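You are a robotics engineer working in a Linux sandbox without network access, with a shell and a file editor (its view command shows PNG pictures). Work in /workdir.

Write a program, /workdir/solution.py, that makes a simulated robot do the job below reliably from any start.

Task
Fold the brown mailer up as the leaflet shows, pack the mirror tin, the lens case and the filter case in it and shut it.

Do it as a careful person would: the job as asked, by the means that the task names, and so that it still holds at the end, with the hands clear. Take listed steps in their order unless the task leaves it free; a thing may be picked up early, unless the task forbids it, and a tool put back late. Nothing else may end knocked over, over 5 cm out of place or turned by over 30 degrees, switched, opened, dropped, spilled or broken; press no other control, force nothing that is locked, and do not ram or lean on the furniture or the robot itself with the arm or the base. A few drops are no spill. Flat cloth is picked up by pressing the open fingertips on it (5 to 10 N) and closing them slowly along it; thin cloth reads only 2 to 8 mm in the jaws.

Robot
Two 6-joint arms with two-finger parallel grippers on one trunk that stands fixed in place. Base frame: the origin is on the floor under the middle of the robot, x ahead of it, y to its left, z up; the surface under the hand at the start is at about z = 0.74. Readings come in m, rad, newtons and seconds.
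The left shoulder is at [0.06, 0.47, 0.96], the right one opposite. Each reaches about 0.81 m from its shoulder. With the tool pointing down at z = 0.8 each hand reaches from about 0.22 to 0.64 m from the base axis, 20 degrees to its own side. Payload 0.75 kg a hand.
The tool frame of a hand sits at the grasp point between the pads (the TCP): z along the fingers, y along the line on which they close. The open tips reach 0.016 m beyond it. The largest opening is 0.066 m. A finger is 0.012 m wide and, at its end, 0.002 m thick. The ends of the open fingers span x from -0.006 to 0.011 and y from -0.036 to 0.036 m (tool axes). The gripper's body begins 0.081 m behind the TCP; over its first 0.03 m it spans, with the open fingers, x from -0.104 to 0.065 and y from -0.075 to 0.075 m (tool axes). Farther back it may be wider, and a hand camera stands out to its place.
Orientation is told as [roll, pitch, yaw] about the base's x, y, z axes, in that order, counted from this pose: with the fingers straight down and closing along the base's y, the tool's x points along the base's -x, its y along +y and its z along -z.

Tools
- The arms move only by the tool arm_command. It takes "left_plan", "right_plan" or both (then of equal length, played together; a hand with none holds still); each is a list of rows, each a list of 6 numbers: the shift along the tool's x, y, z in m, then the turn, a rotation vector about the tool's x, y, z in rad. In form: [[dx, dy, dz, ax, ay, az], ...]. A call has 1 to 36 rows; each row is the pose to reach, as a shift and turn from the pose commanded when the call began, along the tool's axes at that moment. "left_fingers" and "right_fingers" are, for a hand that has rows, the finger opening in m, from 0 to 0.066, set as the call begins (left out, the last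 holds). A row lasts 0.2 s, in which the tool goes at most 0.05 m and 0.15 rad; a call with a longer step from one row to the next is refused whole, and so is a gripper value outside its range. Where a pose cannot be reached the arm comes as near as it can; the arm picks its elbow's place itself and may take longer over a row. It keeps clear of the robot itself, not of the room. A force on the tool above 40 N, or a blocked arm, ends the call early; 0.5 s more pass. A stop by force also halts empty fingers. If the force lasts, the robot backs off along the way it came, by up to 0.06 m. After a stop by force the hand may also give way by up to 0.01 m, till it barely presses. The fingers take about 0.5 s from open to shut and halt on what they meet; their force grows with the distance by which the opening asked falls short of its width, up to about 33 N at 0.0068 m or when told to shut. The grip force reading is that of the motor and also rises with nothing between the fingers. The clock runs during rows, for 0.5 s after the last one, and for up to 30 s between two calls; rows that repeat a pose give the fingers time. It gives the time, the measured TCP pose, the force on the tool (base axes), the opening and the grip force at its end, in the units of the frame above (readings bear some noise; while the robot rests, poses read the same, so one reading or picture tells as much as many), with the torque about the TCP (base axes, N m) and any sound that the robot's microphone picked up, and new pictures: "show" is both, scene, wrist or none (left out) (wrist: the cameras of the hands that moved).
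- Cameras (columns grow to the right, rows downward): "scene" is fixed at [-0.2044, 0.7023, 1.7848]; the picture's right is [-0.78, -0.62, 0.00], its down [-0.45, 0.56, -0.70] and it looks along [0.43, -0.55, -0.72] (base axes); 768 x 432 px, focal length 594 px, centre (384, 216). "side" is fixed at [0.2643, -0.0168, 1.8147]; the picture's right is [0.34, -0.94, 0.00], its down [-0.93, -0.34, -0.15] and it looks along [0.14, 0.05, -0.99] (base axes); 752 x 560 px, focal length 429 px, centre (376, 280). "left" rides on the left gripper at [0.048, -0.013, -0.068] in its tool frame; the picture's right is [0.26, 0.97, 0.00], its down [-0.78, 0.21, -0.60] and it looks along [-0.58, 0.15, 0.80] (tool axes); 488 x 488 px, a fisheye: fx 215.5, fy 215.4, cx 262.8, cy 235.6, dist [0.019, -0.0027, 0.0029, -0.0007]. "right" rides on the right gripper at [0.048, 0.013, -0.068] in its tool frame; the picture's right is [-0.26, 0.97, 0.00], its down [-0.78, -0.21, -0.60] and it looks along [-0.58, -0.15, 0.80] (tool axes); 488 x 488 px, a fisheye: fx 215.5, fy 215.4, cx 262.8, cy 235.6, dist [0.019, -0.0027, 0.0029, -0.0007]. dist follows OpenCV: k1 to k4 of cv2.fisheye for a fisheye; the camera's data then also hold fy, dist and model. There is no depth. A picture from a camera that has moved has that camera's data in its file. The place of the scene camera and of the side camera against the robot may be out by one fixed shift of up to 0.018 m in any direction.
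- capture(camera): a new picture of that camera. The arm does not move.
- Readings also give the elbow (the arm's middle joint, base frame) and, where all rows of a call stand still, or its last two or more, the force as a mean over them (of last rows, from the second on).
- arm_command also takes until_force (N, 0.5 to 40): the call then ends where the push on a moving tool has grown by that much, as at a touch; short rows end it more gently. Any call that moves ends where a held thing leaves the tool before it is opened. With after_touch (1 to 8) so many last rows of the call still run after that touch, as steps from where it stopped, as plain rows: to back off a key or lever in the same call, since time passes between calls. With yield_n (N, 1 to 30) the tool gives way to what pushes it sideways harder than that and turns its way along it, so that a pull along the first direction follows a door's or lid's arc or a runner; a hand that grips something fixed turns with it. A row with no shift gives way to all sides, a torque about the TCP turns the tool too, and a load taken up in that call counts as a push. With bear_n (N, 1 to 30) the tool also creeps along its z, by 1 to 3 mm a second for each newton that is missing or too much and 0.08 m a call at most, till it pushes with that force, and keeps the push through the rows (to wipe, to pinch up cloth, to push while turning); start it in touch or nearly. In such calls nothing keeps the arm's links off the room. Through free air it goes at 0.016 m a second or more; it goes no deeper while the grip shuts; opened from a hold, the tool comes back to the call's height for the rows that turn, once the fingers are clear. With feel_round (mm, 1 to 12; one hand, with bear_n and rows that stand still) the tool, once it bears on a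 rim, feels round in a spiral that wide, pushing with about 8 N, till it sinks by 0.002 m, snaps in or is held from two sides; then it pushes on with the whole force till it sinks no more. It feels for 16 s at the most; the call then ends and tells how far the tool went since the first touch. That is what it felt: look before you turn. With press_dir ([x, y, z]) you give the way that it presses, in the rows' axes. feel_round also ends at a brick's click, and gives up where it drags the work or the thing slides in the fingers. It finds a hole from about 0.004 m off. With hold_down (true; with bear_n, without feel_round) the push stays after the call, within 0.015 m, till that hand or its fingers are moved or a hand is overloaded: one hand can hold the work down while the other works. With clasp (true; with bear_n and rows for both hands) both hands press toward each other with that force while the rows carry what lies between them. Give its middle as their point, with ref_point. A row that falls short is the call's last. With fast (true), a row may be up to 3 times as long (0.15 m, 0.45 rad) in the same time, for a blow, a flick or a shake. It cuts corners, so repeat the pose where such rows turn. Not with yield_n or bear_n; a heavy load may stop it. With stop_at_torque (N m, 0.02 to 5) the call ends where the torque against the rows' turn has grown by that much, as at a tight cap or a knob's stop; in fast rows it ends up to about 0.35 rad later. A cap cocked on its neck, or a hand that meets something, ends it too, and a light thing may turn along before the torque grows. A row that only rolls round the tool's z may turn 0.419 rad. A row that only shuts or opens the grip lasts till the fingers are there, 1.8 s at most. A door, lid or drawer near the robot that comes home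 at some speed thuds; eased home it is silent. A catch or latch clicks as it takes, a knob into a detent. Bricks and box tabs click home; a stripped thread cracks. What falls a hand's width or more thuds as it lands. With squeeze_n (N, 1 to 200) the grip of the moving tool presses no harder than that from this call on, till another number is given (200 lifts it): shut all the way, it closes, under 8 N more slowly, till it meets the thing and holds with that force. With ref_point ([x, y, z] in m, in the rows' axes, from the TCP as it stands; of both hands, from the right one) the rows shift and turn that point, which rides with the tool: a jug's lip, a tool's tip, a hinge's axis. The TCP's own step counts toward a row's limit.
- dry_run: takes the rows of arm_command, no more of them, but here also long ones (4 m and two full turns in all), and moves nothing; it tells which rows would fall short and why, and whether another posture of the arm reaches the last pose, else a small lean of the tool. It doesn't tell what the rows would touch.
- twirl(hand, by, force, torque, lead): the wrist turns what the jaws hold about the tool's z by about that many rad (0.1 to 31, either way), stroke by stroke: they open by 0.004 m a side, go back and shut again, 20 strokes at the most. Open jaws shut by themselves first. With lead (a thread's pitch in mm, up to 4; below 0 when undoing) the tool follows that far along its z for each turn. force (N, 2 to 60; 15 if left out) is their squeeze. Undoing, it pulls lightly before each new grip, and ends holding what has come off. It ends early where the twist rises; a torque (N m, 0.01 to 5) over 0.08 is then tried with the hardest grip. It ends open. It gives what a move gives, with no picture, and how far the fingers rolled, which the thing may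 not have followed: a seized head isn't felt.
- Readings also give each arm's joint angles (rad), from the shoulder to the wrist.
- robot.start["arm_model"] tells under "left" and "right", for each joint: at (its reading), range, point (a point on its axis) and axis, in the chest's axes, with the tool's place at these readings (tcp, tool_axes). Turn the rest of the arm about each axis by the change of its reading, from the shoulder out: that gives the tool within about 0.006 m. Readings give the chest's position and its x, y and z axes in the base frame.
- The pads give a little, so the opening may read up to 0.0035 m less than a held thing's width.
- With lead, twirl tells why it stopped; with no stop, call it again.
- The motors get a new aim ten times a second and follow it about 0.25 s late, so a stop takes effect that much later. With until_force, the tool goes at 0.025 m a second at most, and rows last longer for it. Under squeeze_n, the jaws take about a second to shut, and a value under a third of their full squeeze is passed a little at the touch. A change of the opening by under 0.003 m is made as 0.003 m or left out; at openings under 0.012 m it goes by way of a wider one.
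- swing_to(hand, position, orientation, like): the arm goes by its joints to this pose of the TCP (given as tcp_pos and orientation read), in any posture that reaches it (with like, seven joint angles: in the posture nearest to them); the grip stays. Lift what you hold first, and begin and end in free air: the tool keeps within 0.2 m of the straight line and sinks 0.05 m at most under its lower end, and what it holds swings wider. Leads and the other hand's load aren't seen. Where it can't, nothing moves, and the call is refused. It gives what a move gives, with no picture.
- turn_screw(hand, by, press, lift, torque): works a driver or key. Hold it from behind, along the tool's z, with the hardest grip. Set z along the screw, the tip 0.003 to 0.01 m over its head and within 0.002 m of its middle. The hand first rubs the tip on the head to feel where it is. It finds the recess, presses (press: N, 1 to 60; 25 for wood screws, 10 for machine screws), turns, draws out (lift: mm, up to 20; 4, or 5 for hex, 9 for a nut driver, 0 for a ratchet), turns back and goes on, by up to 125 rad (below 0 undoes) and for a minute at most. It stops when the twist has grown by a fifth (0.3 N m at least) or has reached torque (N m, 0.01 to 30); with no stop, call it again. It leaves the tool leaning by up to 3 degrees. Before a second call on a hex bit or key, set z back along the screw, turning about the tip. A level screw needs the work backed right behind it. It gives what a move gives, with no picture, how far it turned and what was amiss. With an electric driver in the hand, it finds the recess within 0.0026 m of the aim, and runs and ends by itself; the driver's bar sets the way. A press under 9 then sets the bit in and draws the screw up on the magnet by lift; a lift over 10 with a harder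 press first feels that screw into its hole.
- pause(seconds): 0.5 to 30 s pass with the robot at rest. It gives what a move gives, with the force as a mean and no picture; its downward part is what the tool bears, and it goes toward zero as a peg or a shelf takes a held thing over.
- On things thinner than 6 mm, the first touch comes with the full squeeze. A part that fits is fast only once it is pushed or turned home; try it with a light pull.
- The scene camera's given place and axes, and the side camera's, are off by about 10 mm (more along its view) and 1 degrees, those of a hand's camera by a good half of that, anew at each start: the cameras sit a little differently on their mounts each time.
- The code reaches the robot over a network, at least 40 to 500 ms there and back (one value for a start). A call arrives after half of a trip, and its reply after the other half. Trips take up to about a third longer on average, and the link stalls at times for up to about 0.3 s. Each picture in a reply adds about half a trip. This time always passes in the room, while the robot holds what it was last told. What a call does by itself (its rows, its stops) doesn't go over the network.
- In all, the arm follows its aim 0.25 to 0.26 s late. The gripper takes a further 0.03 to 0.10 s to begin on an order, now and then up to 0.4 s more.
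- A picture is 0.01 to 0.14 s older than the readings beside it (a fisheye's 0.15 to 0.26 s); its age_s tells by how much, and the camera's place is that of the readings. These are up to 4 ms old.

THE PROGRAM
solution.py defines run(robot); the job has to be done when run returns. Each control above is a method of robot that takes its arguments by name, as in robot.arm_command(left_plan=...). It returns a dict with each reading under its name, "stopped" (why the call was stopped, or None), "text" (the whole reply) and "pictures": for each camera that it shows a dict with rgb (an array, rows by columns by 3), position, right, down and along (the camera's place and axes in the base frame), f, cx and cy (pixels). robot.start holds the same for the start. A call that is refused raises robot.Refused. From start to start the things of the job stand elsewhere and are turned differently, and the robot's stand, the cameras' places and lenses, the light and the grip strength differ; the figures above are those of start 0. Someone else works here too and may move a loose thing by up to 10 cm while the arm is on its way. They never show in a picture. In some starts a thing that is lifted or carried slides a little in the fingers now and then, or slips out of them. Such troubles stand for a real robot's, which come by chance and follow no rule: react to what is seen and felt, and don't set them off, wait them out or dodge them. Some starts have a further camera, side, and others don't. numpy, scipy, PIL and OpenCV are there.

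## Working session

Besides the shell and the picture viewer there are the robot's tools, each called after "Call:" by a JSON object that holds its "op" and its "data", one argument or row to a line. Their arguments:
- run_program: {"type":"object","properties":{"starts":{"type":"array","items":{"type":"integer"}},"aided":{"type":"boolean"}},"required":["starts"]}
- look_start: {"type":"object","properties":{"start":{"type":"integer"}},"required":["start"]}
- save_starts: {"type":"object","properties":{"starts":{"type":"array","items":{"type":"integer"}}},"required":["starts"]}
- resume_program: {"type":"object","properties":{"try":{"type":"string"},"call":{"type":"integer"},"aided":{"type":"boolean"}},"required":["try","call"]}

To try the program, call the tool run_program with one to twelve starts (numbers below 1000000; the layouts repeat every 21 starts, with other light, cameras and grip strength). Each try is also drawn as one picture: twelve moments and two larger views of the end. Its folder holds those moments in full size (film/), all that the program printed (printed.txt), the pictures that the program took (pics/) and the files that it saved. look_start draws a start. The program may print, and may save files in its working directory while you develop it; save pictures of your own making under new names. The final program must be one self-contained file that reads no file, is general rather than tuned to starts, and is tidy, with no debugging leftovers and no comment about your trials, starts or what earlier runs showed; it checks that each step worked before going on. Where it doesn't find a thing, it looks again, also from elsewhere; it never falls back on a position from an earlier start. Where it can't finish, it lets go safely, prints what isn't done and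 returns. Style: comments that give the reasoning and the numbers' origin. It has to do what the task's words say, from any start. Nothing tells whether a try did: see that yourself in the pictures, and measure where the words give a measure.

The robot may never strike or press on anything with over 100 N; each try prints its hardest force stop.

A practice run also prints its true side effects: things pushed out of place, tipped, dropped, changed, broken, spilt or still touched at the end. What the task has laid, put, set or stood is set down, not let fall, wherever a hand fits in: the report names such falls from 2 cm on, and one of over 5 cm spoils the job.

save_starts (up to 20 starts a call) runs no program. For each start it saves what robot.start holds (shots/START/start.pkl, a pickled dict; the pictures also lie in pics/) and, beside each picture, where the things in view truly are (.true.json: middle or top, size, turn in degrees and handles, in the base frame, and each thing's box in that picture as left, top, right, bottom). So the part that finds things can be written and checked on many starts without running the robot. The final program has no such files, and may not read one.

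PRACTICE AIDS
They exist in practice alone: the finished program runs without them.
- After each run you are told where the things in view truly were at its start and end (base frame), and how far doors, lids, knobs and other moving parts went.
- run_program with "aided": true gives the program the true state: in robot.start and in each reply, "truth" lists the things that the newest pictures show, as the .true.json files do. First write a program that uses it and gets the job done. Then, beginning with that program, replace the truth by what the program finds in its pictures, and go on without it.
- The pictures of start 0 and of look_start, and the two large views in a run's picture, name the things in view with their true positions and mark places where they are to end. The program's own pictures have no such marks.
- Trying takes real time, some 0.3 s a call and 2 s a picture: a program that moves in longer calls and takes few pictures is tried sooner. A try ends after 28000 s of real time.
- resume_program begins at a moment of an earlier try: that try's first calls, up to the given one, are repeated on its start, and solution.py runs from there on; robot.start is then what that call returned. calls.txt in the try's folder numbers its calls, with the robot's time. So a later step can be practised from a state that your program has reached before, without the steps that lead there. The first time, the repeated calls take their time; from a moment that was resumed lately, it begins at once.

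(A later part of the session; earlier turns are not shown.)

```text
truly, parts that move: brown mailer right outer wall turns from 90 (shut) to 0 (open) degrees: -0 at the start, -0.2 to 90.5 on the way, 52 at the end; brown mailer right wall top turns from 90 (shut) to 0 (open) degrees: -0 at the start, -0.1 to 74.6 on the way, 40.5 at the end; brown mailer right back ear turns from 90 (shut) to 0 (open) degrees: 0 at the start, -11.6 to 172 on the way, 87 at the end; brown mailer right front ear turns from 90 (shut) to 0 (open) degrees: -0 at the start, -46.3 to 172 on the way, 87.9 at the end; brown mailer right inner wall turns from 90 (shut) to 0 (open) degrees: -0 at the start, -0 to 116.6 on the way, 69.6 at the end; brown mailer back wall turns from 90 (shut) to 0 (open) degrees: -0 at the start, -0 to 91.5 on the way, 79.7 at the end; brown mailer front wall turns from 90 (shut) to 0 (open) degrees: 0 at the start, 0 to 153 on the way, 80.8 at the end; brown mailer right lid wing turns from 90 (shut) to 0 (open) degrees: 0 at the start, -18 to 40.4 on the way, -2.2 at the end
A step was broken off: a hand met too much force.
STOPPED the right wall does not lock the side walls 446

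start 7: the program ran to its end; ended at 913 s after 432 calls; force stops 0; side effects: none; picture: runs/059_start7/film.png
truly, at the start (base frame, m): brown mailer middle [0.421, -0.027, 0.741], turned -141.0 degrees; mirror tin middle [0.344, 0.378, 0.748], turned -19.0 degrees; brown mailer inside top [0.423, -0.03, 0.743], turned -141.0 degrees; lens case middle [0.269, 0.122, 0.748], turned -24.0 degrees; filter case middle [0.405, -0.331, 0.748], turned -143.0 degrees; brown mailer right outer wall middle [0.325, -0.104, 0.741], turned to -0.0 degrees (shut 90.0, open 0.0); brown mailer right wall top middle [0.3, -0.124, 0.741], turned to -0.0 degrees (shut 90.0, open 0.0); brown mailer front wall middle [0.37, 0.035, 0.741], turned to 0.0 degrees (shut 90.0, open 0.0); brown mailer right inner wall middle [0.276, -0.144, 0.741], turned to -0.0 degrees (shut 90.0, open 0.0); brown mailer right back ear middle [0.383, -0.159, 0.741], turned to 0.0 degrees (shut 90.0, open 0.0); brown mailer left front ear middle [0.459, 0.105, 0.741], turned to -0.0 degrees (shut 90.0, open 0.0); brown mailer right front ear middle [0.284, -0.036, 0.741], turned to -0.0 degrees (shut 90.0, open 0.0); brown mailer right lid wing middle [0.441, -0.216, 0.741], turned to 0.0 degrees (shut 90.0, open 0.0); brown mailer back wall middle [0.471, -0.09, 0.741], turned to -0.0 degrees (shut 90.0, open 0.0); brown mailer left outer wall middle [0.516, 0.05, 0.741], turned to -0.0 degrees (shut 90.0, open 0.0); brown mailer lid middle [0.521, -0.151, 0.741], turned to -0.0 degrees (shut 90.0, open 0.0)
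truly, at the end (base frame, m): brown mailer middle [0.399, -0.002, 0.741], turned -90.0 degrees; mirror tin middle [0.344, 0.378, 0.748], turned -19.0 degrees; brown mailer inside top [0.403, -0.002, 0.743], turned -90.0 degrees; lens case middle [0.46, 0.358, 0.748], turned -180.0 degrees; filter case middle [0.379, -0.382, 0.748], turned 1.0 degrees; brown mailer left lid wing middle [0.466, 0.102, 0.849], turned to 0.2 degrees (shut 90.0, open 0.0); brown mailer right wall top middle [0.399, -0.131, 0.791], turned to 38.3 degrees (shut 90.0, open 0.0); brown mailer right lid wing middle [0.467, -0.104, 0.848], turned to -1.8 degrees (shut 90.0, open 0.0); brown mailer right inner wall middle [0.399, -0.104, 0.802], turned to 73.0 degrees (shut 90.0, open 0.0); brown mailer right outer wall middle [0.399, -0.113, 0.765], turned to 52.1 degrees (shut 90.0, open 0.0); brown mailer left inner wall middle [0.398, 0.185, 0.743], turned to 1.2 degrees (shut 90.0, open 0.0); brown mailer right front ear middle [0.367, -0.093, 0.771], turned to 87.4 degrees (shut 90.0, open 0.0); brown mailer right back ear middle [0.432, -0.092, 0.772], turned to 88.6 degrees (shut 90.0, open 0.0); brown mailer left wall top middle [0.398, 0.153, 0.742], turned to 1.1 degrees (shut 90.0, open 0.0); brown mailer left back ear middle [0.431, 0.088, 0.772], turned to 90.1 degrees (shut 90.0, open 0.0); brown mailer left front ear middle [0.367, 0.087, 0.771], turned to 92.9 degrees (shut 90.0, open 0.0)
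truly, parts that move: brown mailer right outer wall turns from 90 (shut) to 0 (open) degrees: -0 at the start, -0 to 90.5 on the way, 52.1 at the end; brown mailer right wall top turns from 90 (shut) to 0 (open) degrees: -0 at the start, -0.1 to 69.1 on the way, 38.3 at the end; brown mailer front wall turns from 90 (shut) to 0 (open) degrees: 0 at the start, 0 to 153.2 on the way, 84.8 at the end; brown mailer right inner wall turns from 90 (shut) to 0 (open) degrees: -0 at the start, -0 to 122.2 on the way, 73 at the end; brown mailer right back ear turns from 90 (shut) to 0 (open) degrees: 0 at the start, -12 to 172 on the way, 88.6 at the end; brown mailer left front ear turns from 90 (shut) to 0 (open) degrees: -0 at the start, -46.9 to 172 on the way, 92.9 at the end; brown mailer right front ear turns from 90 (shut) to 0 (open) degrees: -0 at the start, -46.9 to 172 on the way, 87.4 at the end; brown mailer right lid wing turns from 90 (shut) to 0 (open) degrees: 0 at the start, -19 to 35.6 on the way, -1.8 at the end
STOPPED the right wall does not lock the side walls 432

start 8: the program ran to its end; ended at 904 s after 425 calls; force stops 0; side effects: none; picture: runs/059_start8/film.png
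truly, at the start (base frame, m): brown mailer middle [0.382, -0.003, 0.741], turned 72.0 degrees; mirror tin middle [0.336, 0.495, 0.748], turned 94.0 degrees; brown mailer inside top [0.378, -0.002, 0.743], turned 72.0 degrees; lens case middle [0.593, 0.3, 0.748], turned 130.0 degrees; filter case middle [0.523, -0.168, 0.748], turned 146.0 degrees; brown mailer left outer wall middle [0.343, -0.119, 0.741], turned to -0.0 degrees (shut 90.0, open 0.0); brown mailer left wall top middle [0.333, -0.15, 0.741], turned to -0.0 degrees (shut 90.0, open 0.0); brown mailer left back ear middle [0.271, -0.085, 0.741], turned to 0.0 degrees (shut 90.0, open 0.0); brown mailer left front ear middle [0.421, -0.134, 0.741], turned to -0.0 degrees (shut 90.0, open 0.0); brown mailer left inner wall middle [0.323, -0.18, 0.741], turned to -0.0 degrees (shut 90.0, open 0.0); brown mailer back wall middle [0.305, 0.023, 0.741], turned to -0.0 degrees (shut 90.0, open 0.0); brown mailer front wall middle [0.458, -0.028, 0.741], turned to 0.0 degrees (shut 90.0, open 0.0); brown mailer left lid wing middle [0.198, -0.05, 0.741], turned to 0.0 degrees (shut 90.0, open 0.0); brown mailer right inner wall middle [0.44, 0.174, 0.741], turned to -0.0 degrees (shut 90.0, open 0.0); brown mailer lid middle [0.23, 0.047, 0.741], turned to -0.0 degrees (shut 90.0, open 0.0); brown mailer right wall top middle [0.43, 0.144, 0.741], turned to -0.0 degrees (shut 90.0, open 0.0)
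truly, at the end (base frame, m): brown mailer middle [0.403, -0.001, 0.741], turned -90.0 degrees; mirror tin middle [0.336, 0.495, 0.748], turned 94.0 degrees; brown mailer inside top [0.407, -0.001, 0.743], turned -90.0 degrees; lens case middle [0.374, 0.38, 0.748], turned -1.0 degrees; filter case middle [0.376, -0.378, 0.748], turned 0.0 degrees; brown mailer right lid wing middle [0.469, -0.104, 0.849], turned to -3.0 degrees (shut 90.0, open 0.0); brown mailer left lid wing middle [0.467, 0.102, 0.849], turned to 0.8 degrees (shut 90.0, open 0.0); brown mailer right wall top middle [0.403, -0.13, 0.791], turned to 35.9 degrees (shut 90.0, open 0.0); brown mailer right inner wall middle [0.403, -0.103, 0.803], turned to 73.3 degrees (shut 90.0, open 0.0); brown mailer right outer wall middle [0.403, -0.112, 0.765], turned to 52.1 degrees (shut 90.0, open 0.0); brown mailer left inner wall middle [0.403, 0.186, 0.743], turned to 1.2 degrees (shut 90.0, open 0.0); brown mailer right front ear middle [0.371, -0.092, 0.771], turned to 87.3 degrees (shut 90.0, open 0.0); brown mailer right back ear middle [0.435, -0.091, 0.771], turned to 89.1 degrees (shut 90.0, open 0.0); brown mailer left wall top middle [0.403, 0.154, 0.742], turned to 1.1 degrees (shut 90.0, open 0.0); brown mailer left back ear middle [0.435, 0.089, 0.771], turned to 90.0 degrees (shut 90.0, open 0.0); brown mailer left front ear middle [0.371, 0.089, 0.771], turned to 90.4 degrees (shut 90.0, open 0.0)
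truly, parts that move: brown mailer left outer wall turns from 90 (shut) to 0 (open) degrees: -0 at the start, -0.2 to 0.9 on the way, 0.2 at the end; brown mailer left wall top turns from 90 (shut) to 0 (open) degrees: -0 at the start, -0.1 to 1.9 on the way, 1.1 at the end; brown mailer left back ear turns from 90 (shut) to 0 (open) degrees: 0 at the start, -15.1 to 172 on the way, 90 at the end; brown mailer left front ear turns from 90 (shut) to 0 (open) degrees: -0 at the start, -47.5 to 172 on the way, 90.4 at the end; brown mailer left inner wall turns from 90 (shut) to 0 (open) degrees: -0 at the start, -0 to 1.4 on the way, 1.2 at the end; brown mailer back wall turns from 90 (shut) to 0 (open) degrees: -0 at the start, -0 to 92.8 on the way, 84.9 at the end; brown mailer front wall turns from 90 (shut) to 0 (open) degrees: 0 at the start, 0 to 153.4 on the way, 83.8 at the end; brown mailer left lid wing turns from 90 (shut) to 0 (open) degrees: 0 at the start, 0 to 1 on the way, 0.8 at the end
STOPPED the right wall does not lock the side walls 425

start 12: the program ran to its end; ended at 964 s after 445 calls; force stops 0; side effects: none; picture: runs/059_start12/film.png
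truly, at the start (base frame, m): brown mailer middle [0.469, 0.025, 0.741], turned 49.0 degrees; mirror tin middle [0.349, 0.326, 0.748], turned -52.0 degrees; brown mailer inside top [0.466, 0.027, 0.743], turned 49.0 degrees; lens case middle [0.531, 0.273, 0.748], turned 27.0 degrees; filter case middle [0.402, -0.314, 0.748], turned -90.0 degrees; brown mailer right lid wing middle [0.416, 0.207, 0.741], turned to 0.0 degrees (shut 90.0, open 0.0); brown mailer left wall top middle [0.367, -0.092, 0.741], turned to -0.0 degrees (shut 90.0, open 0.0); brown mailer left inner wall middle [0.347, -0.116, 0.741], turned to -0.0 degrees (shut 90.0, open 0.0); brown mailer lid middle [0.348, 0.129, 0.741], turned to -0.0 degrees (shut 90.0, open 0.0); brown mailer tuck flap middle [0.291, 0.178, 0.741], turned to -0.0 degrees (shut 90.0, open 0.0); brown mailer left outer wall middle [0.388, -0.068, 0.741], turned to -0.0 degrees (shut 90.0, open 0.0); brown mailer left back ear middle [0.335, -0.008, 0.741], turned to 0.0 degrees (shut 90.0, open 0.0); brown mailer right back ear middle [0.483, 0.161, 0.741], turned to 0.0 degrees (shut 90.0, open 0.0); brown mailer left front ear middle [0.455, -0.112, 0.741], turned to -0.0 degrees (shut 90.0, open 0.0); brown mailer back wall middle [0.408, 0.078, 0.741], turned to -0.0 degrees (shut 90.0, open 0.0); brown mailer left lid wing middle [0.28, 0.051, 0.741], turned to 0.0 degrees (shut 90.0, open 0.0)
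truly, at the end (base frame, m): brown mailer middle [0.393, -0.001, 0.741], turned -91.0 degrees; mirror tin middle [0.345, 0.358, 0.748], turned 158.0 degrees; brown mailer inside top [0.397, -0.002, 0.743], turned -91.0 degrees; lens case middle [0.466, 0.356, 0.748], turned -92.0 degrees; filter case middle [0.377, -0.381, 0.748], turned 0.0 degrees; brown mailer right wall top middle [0.39, -0.13, 0.791], turned to 37.7 degrees (shut 90.0, open 0.0); brown mailer right lid wing middle [0.467, -0.106, 0.846], turned to -2.2 degrees (shut 90.0, open 0.0); brown mailer left lid wing middle [0.471, 0.1, 0.847], turned to -0.5 degrees (shut 90.0, open 0.0); brown mailer right inner wall middle [0.391, -0.104, 0.803], turned to 72.4 degrees (shut 90.0, open 0.0); brown mailer right outer wall middle [0.391, -0.113, 0.765], turned to 52.0 degrees (shut 90.0, open 0.0); brown mailer left inner wall middle [0.397, 0.185, 0.743], turned to 1.2 degrees (shut 90.0, open 0.0); brown mailer right back ear middle [0.424, -0.093, 0.772], turned to 88.2 degrees (shut 90.0, open 0.0); brown mailer left back ear middle [0.428, 0.088, 0.772], turned to 89.3 degrees (shut 90.0, open 0.0); brown mailer left wall top middle [0.397, 0.153, 0.742], turned to 1.1 degrees (shut 90.0, open 0.0); brown mailer right front ear middle [0.361, -0.091, 0.77], turned to 88.7 degrees (shut 90.0, open 0.0); brown mailer left front ear middle [0.365, 0.088, 0.77], turned to 93.3 degrees (shut 90.0, open 0.0)
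truly, parts that move: brown mailer right lid wing turns from 90 (shut) to 0 (open) degrees: 0 at the start, -20.4 to 39 on the way, -2.2 at the end; brown mailer left wall top turns from 90 (shut) to 0 (open) degrees: -0 at the start, -0.1 to 1.2 on the way, 1.1 at the end; brown mailer left inner wall turns from 90 (shut) to 0 (open) degrees: -0 at the start, -0 to 1.4 on the way, 1.2 at the end; brown mailer lid turns from 90 (shut) to 0 (open) degrees: -0 at the start, -28.4 to 29 on the way, -9.9 at the end; brown mailer tuck flap turns from 90 (shut) to 0 (open) degrees: -0 at the start, -0 to 0.3 on the way, 0.3 at the end; brown mailer left outer wall turns from 90 (shut) to 0 (open) degrees: -0 at the start, -0.2 to 0.7 on the way, 0.2 at the end; brown mailer left back ear turns from 90 (shut) to 0 (open) degrees: 0 at the start, -11.5 to 172 on the way, 89.3 at the end; brown mailer right back ear turns from 90 (shut) to 0 (open) degrees: 0 at the start, -11.5 to 172 on the way, 88.2 at the end
STOPPED the right wall does not lock the side walls 445

start 13: the program did not end by itself; ended at 215 s after 93 calls; force stops 0; side effects: none; picture: runs/059_start13/film.png
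truly, at the start (base frame, m): brown mailer middle [0.395, 0.006, 0.741], turned 80.0 degrees; mirror tin middle [0.311, 0.278, 0.748], turned 133.0 degrees; brown mailer inside top [0.391, 0.007, 0.743], turned 80.0 degrees; lens case middle [0.576, 0.226, 0.748], turned -42.0 degrees; filter case middle [0.296, -0.397, 0.748], turned -165.0 degrees; brown mailer left inner wall middle [0.364, -0.178, 0.741], turned to -0.0 degrees (shut 90.0, open 0.0); brown mailer left wall top middle [0.369, -0.147, 0.741], turned to -0.0 degrees (shut 90.0, open 0.0); brown mailer left outer wall middle [0.374, -0.115, 0.741], turned to -0.0 degrees (shut 90.0, open 0.0); brown mailer left front ear middle [0.454, -0.118, 0.741], turned to -0.0 degrees (shut 90.0, open 0.0); brown mailer left back ear middle [0.298, -0.091, 0.741], turned to 0.0 degrees (shut 90.0, open 0.0); brown mailer right back ear middle [0.337, 0.13, 0.741], turned to 0.0 degrees (shut 90.0, open 0.0); brown mailer right lid wing middle [0.255, 0.135, 0.741], turned to 0.0 degrees (shut 90.0, open 0.0); brown mailer right outer wall middle [0.416, 0.127, 0.741], turned to -0.0 degrees (shut 90.0, open 0.0); brown mailer right wall top middle [0.422, 0.158, 0.741], turned to -0.0 degrees (shut 90.0, open 0.0); brown mailer right inner wall middle [0.427, 0.189, 0.741], turned to -0.0 degrees (shut 90.0, open 0.0); brown mailer back wall middle [0.316, 0.02, 0.741], turned to -0.0 degrees (shut 90.0, open 0.0)
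truly, at the end (base frame, m): brown mailer middle [0.319, 0.0, 0.742], turned -88.0 degrees; mirror tin middle [0.502, 0.36, 0.748], turned -3.0 degrees; brown mailer inside top [0.323, 0.0, 0.743], turned -88.0 degrees; lens case middle [0.384, 0.381, 0.748], turned -179.0 degrees; filter case middle [0.296, -0.397, 0.748], turned -165.0 degrees; brown mailer right inner wall middle [0.325, -0.186, 0.742], turned to 0.1 degrees (shut 90.0, open 0.0); brown mailer left inner wall middle [0.313, 0.187, 0.742], turned to 0.2 degrees (shut 90.0, open 0.0); brown mailer right wall top middle [0.324, -0.154, 0.742], turned to -0.1 degrees (shut 90.0, open 0.0); brown mailer left wall top middle [0.314, 0.155, 0.742], turned to -0.2 degrees (shut 90.0, open 0.0); brown mailer right outer wall middle [0.323, -0.122, 0.742], turned to 0.0 degrees (shut 90.0, open 0.0); brown mailer left outer wall middle [0.315, 0.123, 0.742], turned to 0.0 degrees (shut 90.0, open 0.0); brown mailer left back ear middle [0.395, 0.115, 0.742], turned to 0.0 degrees (shut 90.0, open 0.0); brown mailer right back ear middle [0.402, -0.109, 0.742], turned to 0.3 degrees (shut 90.0, open 0.0); brown mailer right front ear middle [0.244, -0.115, 0.742], turned to 0.1 degrees (shut 90.0, open 0.0); brown mailer left front ear middle [0.237, 0.11, 0.742], turned to 0.4 degrees (shut 90.0, open 0.0); brown mailer left lid wing middle [0.476, 0.109, 0.742], turned to 0.1 degrees (shut 90.0, open 0.0)
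truly, parts that move: brown mailer left inner wall turns from 90 (shut) to 0 (open) degrees: -0 at the start, -0 to 0.2 on the way, 0.2 at the end; brown mailer left wall top turns from 90 (shut) to 0 (open) degrees: -0 at the start, -0.2 to -0 on the way, -0.2 at the end; brown mailer left outer wall turns from 90 (shut) to 0 (open) degrees: -0 at the start, -0 to 0.1 on the way, 0 at the end; brown mailer left front ear turns from 90 (shut) to 0 (open) degrees: -0 at the start, -0 to 0.4 on the way, 0.4 at the end; brown mailer left back ear turns from 90 (shut) to 0 (open) degrees: 0 at the start, 0 to 0.2 on the way, 0 at the end; brown mailer right back ear turns from 90 (shut) to 0 (open) degrees: 0 at the start, 0 to 0.3 on the way, 0.3 at the end; brown mailer right lid wing turns from 90 (shut) to 0 (open) degrees: 0 at the start, 0 to 0.3 on the way, 0.3 at the end; brown mailer right outer wall turns from 90 (shut) to 0 (open) degrees: -0 at the start, -0 to 0.1 on the way, 0 at the end

start 16: the program ran to its end; ended at 1110 s after 447 calls; force stops 0; side effects: none; picture: runs/059_start16/film.png
truly, at the start (base frame, m): brown mailer middle [0.466, 0.053, 0.741], turned 72.0 degrees; mirror tin middle [0.55, 0.388, 0.748], turned -75.0 degrees; brown mailer inside top [0.462, 0.054, 0.743], turned 72.0 degrees; lens case middle [0.322, 0.313, 0.748], turned -160.0 degrees; filter case middle [0.329, -0.153, 0.748], turned 117.0 degrees; brown mailer left back ear middle [0.355, -0.029, 0.741], turned to 0.0 degrees (shut 90.0, open 0.0); brown mailer left wall top middle [0.417, -0.094, 0.741], turned to -0.0 degrees (shut 90.0, open 0.0); brown mailer left outer wall middle [0.427, -0.063, 0.741], turned to -0.0 degrees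 (shut 90.0, open 0.0); brown mailer left inner wall middle [0.407, -0.124, 0.741], turned to -0.0 degrees (shut 90.0, open 0.0); brown mailer left lid wing middle [0.282, 0.005, 0.741], turned to 0.0 degrees (shut 90.0, open 0.0); brown mailer right lid wing middle [0.347, 0.201, 0.741], turned to 0.0 degrees (shut 90.0, open 0.0); brown mailer back wall middle [0.389, 0.079, 0.741], turned to -0.0 degrees (shut 90.0, open 0.0); brown mailer left front ear middle [0.506, -0.078, 0.741], turned to -0.0 degrees (shut 90.0, open 0.0); brown mailer lid middle [0.314, 0.103, 0.741], turned to -0.0 degrees (shut 90.0, open 0.0); brown mailer right back ear middle [0.426, 0.185, 0.741], turned to 0.0 degrees (shut 90.0, open 0.0); brown mailer tuck flap middle [0.243, 0.127, 0.741], turned to -0.0 degrees (shut 90.0, open 0.0)
truly, at the end (base frame, m): brown mailer middle [0.4, 0.003, 0.741], turned -91.0 degrees; mirror tin middle [0.55, 0.388, 0.748], turned -75.0 degrees; brown mailer inside top [0.404, 0.003, 0.743], turned -91.0 degrees; lens case middle [0.379, 0.38, 0.748], turned 92.0 degrees; filter case middle [0.377, -0.381, 0.748], turned 179.0 degrees; brown mailer right wall top middle [0.398, -0.126, 0.791], turned to 35.1 degrees (shut 90.0, open 0.0); brown mailer right inner wall middle [0.398, -0.1, 0.804], turned to 71.1 degrees (shut 90.0, open 0.0); brown mailer right lid wing middle [0.474, -0.102, 0.847], turned to -2.2 degrees (shut 90.0, open 0.0); brown mailer left lid wing middle [0.476, 0.105, 0.847], turned to 0.2 degrees (shut 90.0, open 0.0); brown mailer right outer wall middle [0.398, -0.109, 0.765], turned to 52.0 degrees (shut 90.0, open 0.0); brown mailer left inner wall middle [0.403, 0.189, 0.743], turned to 1.1 degrees (shut 90.0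, open 0.0); brown mailer right back ear middle [0.431, -0.089, 0.772], turned to 87.6 degrees (shut 90.0, open 0.0); brown mailer right front ear middle [0.366, -0.087, 0.771], turned to 88.1 degrees (shut 90.0, open 0.0); brown mailer left back ear middle [0.434, 0.093, 0.772], turned to 88.0 degrees (shut 90.0, open 0.0); brown mailer left wall top middle [0.402, 0.158, 0.742], turned to 1.1 degrees (shut 90.0, open 0.0); brown mailer left front ear middle [0.369, 0.092, 0.771], turned to 94.1 degrees (shut 90.0, open 0.0)
truly, parts that move: brown mailer left back ear turns from 90 (shut) to 0 (open) degrees: 0 at the start, -11.1 to 172 on the way, 88 at the end; brown mailer left wall top turns from 90 (shut) to 0 (open) degrees: -0 at the start, -0.1 to 1.3 on the way, 1.1 at the end; brown mailer left outer wall turns from 90 (shut) to 0 (open) degrees: -0 at the start, -0.2 to 0.7 on the way, 0.2 at the end; brown mailer left inner wall turns from 90 (shut) to 0 (open) degrees: -0 at the start, -0 to 1.3 on the way, 1.1 at the end; brown mailer left lid wing turns from 90 (shut) to 0 (open) degrees: 0 at the start, 0 to 0.3 on the way, 0.2 at the end; brown mailer right lid wing turns from 90 (shut) to 0 (open) degrees: 0 at the start, -20.4 to 37.6 on the way, -2.2 at the end; brown mailer back wall turns from 90 (shut) to 0 (open) degrees: -0 at the start, -0 to 92.8 on the way, 81.9 at the end; brown mailer left front ear turns from 90 (shut) to 0 (open) degrees: -0 at the start, -39.5 to 172 on the way, 94.1 at the end
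STOPPED the right wall does not lock the side walls 447

start 17: the program ran to its end; ended at 125 s after 58 calls; force stops 0; side effects: none; picture: runs/059_start17/film.png
truly, at the start (base frame, m): brown mailer middle [0.39, 0.069, 0.741], turned 101.0 degrees; mirror tin middle [0.271, 0.334, 0.748], turned 45.0 degrees; brown mailer inside top [0.386, 0.068, 0.743], turned 101.0 degrees; lens case middle [0.358, 0.347, 0.748], turned 101.0 degrees; filter case middle [0.373, -0.294, 0.748], turned 71.0 degrees; brown mailer right inner wall middle [0.356, 0.252, 0.741], turned to 0.0 degrees (shut 90.0, open 0.0); brown mailer right wall top middle [0.361, 0.221, 0.741], turned to -0.0 degrees (shut 90.0, open 0.0); brown mailer right outer wall middle [0.367, 0.189, 0.741], turned to -0.0 degrees (shut 90.0, open 0.0); brown mailer right front ear middle [0.447, 0.194, 0.741], turned to -0.0 degrees (shut 90.0, open 0.0); brown mailer left lid wing middle [0.252, -0.062, 0.741], turned to 0.0 degrees (shut 90.0, open 0.0); brown mailer left back ear middle [0.333, -0.056, 0.741], turned to 0.0 degrees (shut 90.0, open 0.0); brown mailer right back ear middle [0.292, 0.165, 0.741], turned to 0.0 degrees (shut 90.0, open 0.0); brown mailer lid middle [0.233, 0.039, 0.741], turned to -0.0 degrees (shut 90.0, open 0.0); brown mailer back wall middle [0.311, 0.054, 0.741], turned to -0.0 degrees (shut 90.0, open 0.0); brown mailer left outer wall middle [0.413, -0.052, 0.741], turned to -0.0 degrees (shut 90.0, open 0.0); brown mailer left wall top middle [0.418, -0.083, 0.741], turned to -0.0 degrees (shut 90.0, open 0.0)
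truly, at the end (base frame, m): brown mailer middle [0.39, 0.069, 0.741], turned 101.0 degrees; mirror tin middle [0.311, 0.457, 0.748], turned -102.0 degrees; brown mailer inside top [0.386, 0.068, 0.743], turned 101.0 degrees; lens case middle [0.358, 0.347, 0.748], turned 101.0 degrees; filter case middle [0.377, -0.381, 0.748], turned 179.0 degrees; brown mailer left back ear middle [0.333, -0.056, 0.741], turned to 0.0 degrees (shut 90.0, open 0.0); brown mailer left lid wing middle [0.252, -0.062, 0.741], turned to 0.0 degrees (shut 90.0, open 0.0); brown mailer left wall top middle [0.418, -0.083, 0.741], turned to -0.0 degrees (shut 90.0, open 0.0); brown mailer left inner wall middle [0.424, -0.114, 0.741], turned to -0.0 degrees (shut 90.0, open 0.0); brown mailer left outer wall middle [0.413, -0.052, 0.741], turned to -0.0 degrees (shut 90.0, open 0.0); brown mailer back wall middle [0.311, 0.054, 0.741], turned to -0.0 degrees (shut 90.0, open 0.0); brown mailer lid middle [0.233, 0.039, 0.741], turned to -0.0 degrees (shut 90.0, open 0.0); brown mailer left front ear middle [0.488, -0.027, 0.741], turned to -0.0 degrees (shut 90.0, open 0.0); brown mailer right inner wall middle [0.356, 0.252, 0.741], turned to 0.0 degrees (shut 90.0, open 0.0); brown mailer tuck flap middle [0.159, 0.025, 0.741], turned to -0.0 degrees (shut 90.0, open 0.0); brown mailer right wall top middle [0.361, 0.221, 0.741], turned to -0.0 degrees (shut 90.0, open 0.0)
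truly, parts that move: brown mailer right inner wall turns from 90 (shut) to 0 (open) degrees: 0 at the start, 0 to 0 on the way, 0 at the end; brown mailer right wall top turns from 90 (shut) to 0 (open) degrees: -0 at the start, -0 to -0 on the way, -0 at the end; brown mailer right outer wall turns from 90 (shut) to 0 (open) degrees: -0 at the start, -0 to -0 on the way, -0 at the end; brown mailer right front ear turns from 90 (shut) to 0 (open) degrees: -0 at the start, -0 to -0 on the way, -0 at the end; brown mailer left lid wing turns from 90 (shut) to 0 (open) degrees: 0 at the start, 0 to 0 on the way, 0 at the end; brown mailer left back ear turns from 90 (shut) to 0 (open) degrees: 0 at the start, 0 to 0 on the way, 0 at the end; brown mailer right back ear turns from 90 (shut) to 0 (open) degrees: 0 at the start, 0 to 0 on the way, 0 at the end; brown mailer lid turns from 90 (shut) to 0 (open) degrees: -0 at the start, -0 to -0 on the way, -0 at the end
A step was broken off: the mirror tin is not in the fingers.
A step was broken off: a hand did not get to its place.
STOPPED a hand did not get to its place laying the blank out 58

start 18: the program ran to its end; ended at 1085 s after 422 calls; force stops 0; side effects: none; picture: runs/059_start18/film.png
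truly, at the start (base frame, m): brown mailer middle [0.416, -0.021, 0.741], turned -171.0 degrees; mirror tin middle [0.364, 0.377, 0.748], turned 78.0 degrees; brown mailer inside top [0.416, -0.025, 0.743], turned -171.0 degrees; lens case middle [0.493, 0.304, 0.748], turned 12.0 degrees; filter case middle [0.317, -0.319, 0.748], turned -159.0 degrees; brown mailer front wall middle [0.403, 0.059, 0.741], turned to 0.0 degrees (shut 90.0, open 0.0); brown mailer right back ear middle [0.316, -0.116, 0.741], turned to 0.0 degrees (shut 90.0, open 0.0); brown mailer right lid wing middle [0.338, -0.194, 0.741], turned to 0.0 degrees (shut 90.0, open 0.0); brown mailer right outer wall middle [0.294, -0.039, 0.741], turned to -0.0 degrees (shut 90.0, open 0.0); brown mailer right front ear middle [0.292, 0.041, 0.741], turned to -0.0 degrees (shut 90.0, open 0.0); brown mailer back wall middle [0.428, -0.1, 0.741], turned to -0.0 degrees (shut 90.0, open 0.0); brown mailer right wall top middle [0.262, -0.044, 0.741], turned to -0.0 degrees (shut 90.0, open 0.0); brown mailer left front ear middle [0.515, 0.074, 0.741], turned to -0.0 degrees (shut 90.0, open 0.0); brown mailer right inner wall middle [0.231, -0.049, 0.741], turned to -0.0 degrees (shut 90.0, open 0.0); brown mailer lid middle [0.439, -0.178, 0.741], turned to -0.0 degrees (shut 90.0, open 0.0); brown mailer tuck flap middle [0.451, -0.253, 0.741], turned to -0.0 degrees (shut 90.0, open 0.0)
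truly, at the end (base frame, m): brown mailer middle [0.395, -0.009, 0.741], turned -91.0 degrees; mirror tin middle [0.364, 0.377, 0.748], turned 78.0 degrees; brown mailer inside top [0.399, -0.009, 0.743], turned -91.0 degrees; lens case middle [0.482, 0.352, 0.748], turned -180.0 degrees; filter case middle [0.372, -0.386, 0.748], turned 1.0 degrees; brown mailer right wall top middle [0.393, -0.138, 0.791], turned to 39.1 degrees (shut 90.0, open 0.0); brown mailer left lid wing middle [0.467, 0.093, 0.848], turned to 0.3 degrees (shut 90.0, open 0.0); brown mailer right lid wing middle [0.465, -0.114, 0.848], turned to -2.5 degrees (shut 90.0, open 0.0); brown mailer right inner wall middle [0.393, -0.111, 0.802], turned to 72.0 degrees (shut 90.0, open 0.0); brown mailer right outer wall middle [0.393, -0.121, 0.765], turned to 52.0 degrees (shut 90.0, open 0.0); brown mailer left inner wall middle [0.398, 0.177, 0.743], turned to 1.1 degrees (shut 90.0, open 0.0); brown mailer right back ear middle [0.427, -0.101, 0.772], turned to 86.8 degrees (shut 90.0, open 0.0); brown mailer right front ear middle [0.363, -0.099, 0.77], turned to 89.5 degrees (shut 90.0, open 0.0); brown mailer left back ear middle [0.43, 0.08, 0.772], turned to 90.1 degrees (shut 90.0, open 0.0); brown mailer left wall top middle [0.398, 0.146, 0.742], turned to 1.1 degrees (shut 90.0, open 0.0); brown mailer left front ear middle [0.366, 0.079, 0.77], turned to 94.8 degrees (shut 90.0, open 0.0)
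truly, parts that move: brown mailer front wall turns from 90 (shut) to 0 (open) degrees: 0 at the start, 0 to 152.9 on the way, 87 at the end; brown mailer right back ear turns from 90 (shut) to 0 (open) degrees: 0 at the start, -11.1 to 172 on the way, 86.8 at the end; brown mailer right lid wing turns from 90 (shut) to 0 (open) degrees: 0 at the start, -19 to 38.6 on the way, -2.5 at the end; brown mailer right outer wall turns from 90 (shut) to 0 (open) degrees: -0 at the start, -0 to 90.5 on the way, 52 at the end; brown mailer right front ear turns from 90 (shut) to 0 (open) degrees: -0 at the start, -46 to 172 on the way, 89.5 at the end; brown mailer back wall turns from 90 (shut) to 0 (open) degrees: -0 at the start, -0.1 to 92.8 on the way, 81.7 at the end; brown mailer right wall top turns from 90 (shut) to 0 (open) degrees: -0 at the start, -0.1 to 69 on the way, 39.1 at the end; brown mailer left front ear turns from 90 (shut) to 0 (open) degrees: -0 at the start, -46 to 172 on the way, 94.8 at the end
STOPPED the right wall does not lock the side walls 422

start 19: the program ran to its end; ended at 1388 s after 641 calls; force stops 0; side effects: none; picture: runs/059_start19/film.png
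truly, at the start (base frame, m): brown mailer middle [0.462, 0.005, 0.741], turned 107.0 degrees; mirror tin middle [0.295, 0.203, 0.748], turned 44.0 degrees; brown mailer inside top [0.459, 0.004, 0.743], turned 107.0 degrees; lens case middle [0.244, 0.32, 0.748], turned 148.0 degrees; filter case middle [0.329, -0.279, 0.748], turned 117.0 degrees; brown mailer left back ear middle [0.42, -0.126, 0.741], turned to 0.0 degrees (shut 90.0, open 0.0); brown mailer left lid wing middle [0.34, -0.14, 0.741], turned to 0.0 degrees (shut 90.0, open 0.0); brown mailer right inner wall middle [0.408, 0.183, 0.741], turned to -0.0 degrees (shut 90.0, open 0.0); brown mailer right wall top middle [0.417, 0.153, 0.741], turned to -0.0 degrees (shut 90.0, open 0.0); brown mailer left outer wall middle [0.498, -0.112, 0.741], turned to -0.0 degrees (shut 90.0, open 0.0); brown mailer left wall top middle [0.508, -0.143, 0.741], turned to -0.0 degrees (shut 90.0, open 0.0); brown mailer right outer wall middle [0.426, 0.122, 0.741], turned to -0.0 degrees (shut 90.0, open 0.0); brown mailer back wall middle [0.385, -0.019, 0.741], turned to -0.0 degrees (shut 90.0, open 0.0); brown mailer left inner wall middle [0.517, -0.173, 0.741], turned to -0.0 degrees (shut 90.0, open 0.0); brown mailer lid middle [0.31, -0.042, 0.741], turned to -0.0 degrees (shut 90.0, open 0.0); brown mailer right front ear middle [0.505, 0.136, 0.741], turned to -0.0 degrees (shut 90.0, open 0.0)
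truly, at the end (base frame, m): brown mailer middle [0.38, 0.007, 0.741], turned -91.0 degrees; brown mailer left lid wing middle [0.378, 0.088, 0.812], turned to 93.2 degrees (shut 90.0, open 0.0); brown mailer left wall top middle [0.381, 0.097, 0.799], turned to 94.7 degrees (shut 90.0, open 0.0); brown mailer right lid wing middle [0.375, -0.074, 0.812], turned to 92.7 degrees (shut 90.0, open 0.0); brown mailer right wall top middle [0.378, -0.083, 0.799], turned to 94.8 degrees (shut 90.0, open 0.0); brown mailer left outer wall middle [0.381, 0.1, 0.771], turned to 89.6 degrees (shut 90.0, open 0.0); brown mailer left inner wall middle [0.381, 0.093, 0.771], turned to 84.6 degrees (shut 90.0, open 0.0); brown mailer right outer wall middle [0.378, -0.087, 0.771], turned to 89.6 degrees (shut 90.0, open 0.0); brown mailer right inner wall middle [0.378, -0.079, 0.771], turned to 84.4 degrees (shut 90.0, open 0.0); brown mailer lid middle [0.389, 0.007, 0.829], turned to 53.1 degrees (shut 90.0, open 0.0); brown mailer tuck flap middle [0.324, 0.008, 0.85], turned to 52.7 degrees (shut 90.0, open 0.0); brown mailer front wall middle [0.328, 0.008, 0.77], turned to 90.9 degrees (shut 90.0, open 0.0); brown mailer back wall middle [0.43, 0.006, 0.771], turned to 91.2 degrees (shut 90.0, open 0.0); leaflet middle [0.745, 0.119, 0.873], turned -86.0 degrees; acetone dropper middle [0.265, -0.552, 0.785], turned -90.0 degrees; lens tissue pack middle [0.355, -0.573, 0.771], turned -90.0 degrees
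truly, parts that move: brown mailer left back ear turns from 90 (shut) to 0 (open) degrees: 0 at the start, -14.3 to 172 on the way, 89.4 at the end; brown mailer left lid wing turns from 90 (shut) to 0 (open) degrees: 0 at the start, 0 to 172 on the way, 93.2 at the end; brown mailer right inner wall turns from 90 (shut) to 0 (open) degrees: -0 at the start, -0 to 109.1 on the way, 84.4 at the end; brown mailer right wall top turns from 90 (shut) to 0 (open) degrees: -0 at the start, -0.1 to 99.2 on the way, 94.8 at the end; brown mailer left outer wall turns from 90 (shut) to 0 (open) degrees: -0 at the start, -0.2 to 90.4 on the way, 89.6 at the end; brown mailer left wall top turns from 90 (shut) to 0 (open) degrees: -0 at the start, -0.5 to 99.2 on the way, 94.7 at the end; brown mailer right outer wall turns from 90 (shut) to 0 (open) degrees: -0 at the start, -0 to 90.5 on the way, 89.6 at the end; brown mailer back wall turns from 90 (shut) to 0 (open) degrees: -0 at the start, -0 to 91.4 on the way, 91.2 at the end
STOPPED the card does not stay folded shutting the lid 641

start 20: the program ran to its end; ended at 1450 s after 631 calls; force stops 0; side effects: none; picture: runs/059_start20/film.png
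truly, at the start (base frame, m): brown mailer middle [0.426, -0.11, 0.741], turned 141.0 degrees; mirror tin middle [0.291, 0.131, 0.748], turned -139.0 degrees; brown mailer inside top [0.424, -0.113, 0.743], turned 141.0 degrees; lens case middle [0.343, 0.306, 0.748], turned -21.0 degrees; filter case middle [0.499, -0.353, 0.748], turned -176.0 degrees; brown mailer right back ear middle [0.289, -0.1, 0.741], turned to 0.0 degrees (shut 90.0, open 0.0); brown mailer back wall middle [0.375, -0.173, 0.741], turned to -0.0 degrees (shut 90.0, open 0.0); brown mailer right lid wing middle [0.245, -0.169, 0.741], turned to 0.0 degrees (shut 90.0, open 0.0); brown mailer lid middle [0.325, -0.234, 0.741], turned to -0.0 degrees (shut 90.0, open 0.0); brown mailer right outer wall middle [0.331, -0.033, 0.741], turned to -0.0 degrees (shut 90.0, open 0.0); brown mailer right wall top middle [0.306, -0.012, 0.741], turned to -0.0 degrees (shut 90.0, open 0.0); brown mailer tuck flap middle [0.278, -0.292, 0.741], turned to -0.0 degrees (shut 90.0, open 0.0); brown mailer right inner wall middle [0.282, 0.008, 0.741], turned to -0.0 degrees (shut 90.0, open 0.0); brown mailer left back ear middle [0.463, -0.243, 0.741], turned to 0.0 degrees (shut 90.0, open 0.0); brown mailer left lid wing middle [0.405, -0.299, 0.741], turned to 0.0 degrees (shut 90.0, open 0.0); brown mailer right front ear middle [0.389, 0.022, 0.741], turned to -0.0 degrees (shut 90.0, open 0.0)
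truly, at the end (base frame, m): brown mailer middle [0.385, 0.012, 0.741], turned -96.0 degrees; filter case middle [0.382, 0.011, 0.751], turned -4.0 degrees; brown mailer left lid wing middle [0.391, 0.092, 0.812], turned to 94.1 degrees (shut 90.0, open 0.0); brown mailer left wall top middle [0.395, 0.101, 0.799], turned to 94.4 degrees (shut 90.0, open 0.0); brown mailer right lid wing middle [0.374, -0.068, 0.812], turned to 93.9 degrees (shut 90.0, open 0.0); brown mailer right wall top middle [0.376, -0.078, 0.799], turned to 94.8 degrees (shut 90.0, open 0.0); brown mailer left outer wall middle [0.396, 0.105, 0.771], turned to 89.6 degrees (shut 90.0, open 0.0); brown mailer right outer wall middle [0.375, -0.081, 0.771], turned to 89.6 degrees (shut 90.0, open 0.0); brown mailer right inner wall middle [0.376, -0.074, 0.771], turned to 84.4 degrees (shut 90.0, open 0.0); brown mailer tuck flap middle [0.331, 0.018, 0.851], turned to 50.4 degrees (shut 90.0, open 0.0); brown mailer lid middle [0.395, 0.011, 0.829], turned to 52.9 degrees (shut 90.0, open 0.0); brown mailer front wall middle [0.335, 0.017, 0.77], turned to 90.9 degrees (shut 90.0, open 0.0); brown mailer back wall middle [0.436, 0.006, 0.771], turned to 91.2 degrees (shut 90.0, open 0.0); leaflet middle [0.813, 0.1, 0.873], turned -91.0 degrees; acetone dropper middle [0.315, -0.602, 0.785], turned -90.0 degrees
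truly, parts that move: brown mailer right back ear turns from 90 (shut) to 0 (open) degrees: 0 at the start, -9.7 to 172 on the way, 89.4 at the end; brown mailer back wall turns from 90 (shut) to 0 (open) degrees: -0 at the start, -0.1 to 92.6 on the way, 91.2 at the end; brown mailer right lid wing turns from 90 (shut) to 0 (open) degrees: 0 at the start, -19.9 to 172 on the way, 93.9 at the end; brown mailer lid turns from 90 (shut) to 0 (open) degrees: -0 at the start, -27.3 to 86.8 on the way, 52.9 at the end; brown mailer right outer wall turns from 90 (shut) to 0 (open) degrees: -0 at the start, -0 to 90.5 on the way, 89.6 at the end; brown mailer right wall top turns from 90 (shut) to 0 (open) degrees: -0 at the start, -0.2 to 99.5 on the way, 94.8 at the end; brown mailer tuck flap turns from 90 (shut) to 0 (open) degrees: -0 at the start, -0 to 105.4 on the way, 50.4 at the end; brown mailer right inner wall turns from 90 (shut) to 0 (open) degrees: -0 at the start, -0 to 109.1 on the way, 84.4 at the end
STOPPED the card does not stay folded shutting the lid 631
```

```bash
cd /workdir; ls; wc -l src/*.py; tail -30 runs/059_start13/printed.txt
```

```text
build.py
calib003.pkl
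chk.py
dev
ed.py
fake.py
geom0.py
jl.py
lg.py
lib.py
mk.py
mont.py
pics
runs
shots
showtruth.py
solution.py
src
src_056
src_057
src_058
start0
t1.py
t10.py
t11.py
t12.py
t13.py
t14.py
t15.py
t16.py
t17.py
t18.py
t19.py
t2.py
t20.py
t21.py
t22.py
t23.py
t24.py
t3.py
t4.py
t5.py
t6.py
t7.py
t8.py
t9.py
tr.py
u1.py
u10.py
u2.py
u3.py
u4.py
u5.py
u6.py
u7.py
u8.py
u9.py
v
w1.py
w2.py
w3.py
w4.py
w5.py
w6.py
w7.py
w8.py
w9.py
x1.py
x10.py
x11.py
x2.py
x3.py
x4.py
x5.py
x6.py
x7.py
x8.py
x9.py
   69 src/a_head.py
  281 src/b_arm.py
  125 src/c_model.py
   57 src/d_view.py
  283 src/e_fit.py
  126 src/f_move.py
  473 src/g_fold.py
  410 src/h_job.py
   31 src/z_dev.py
    4 src/z_e2.py
   75 src/z_exp1.py
 1934 total
```

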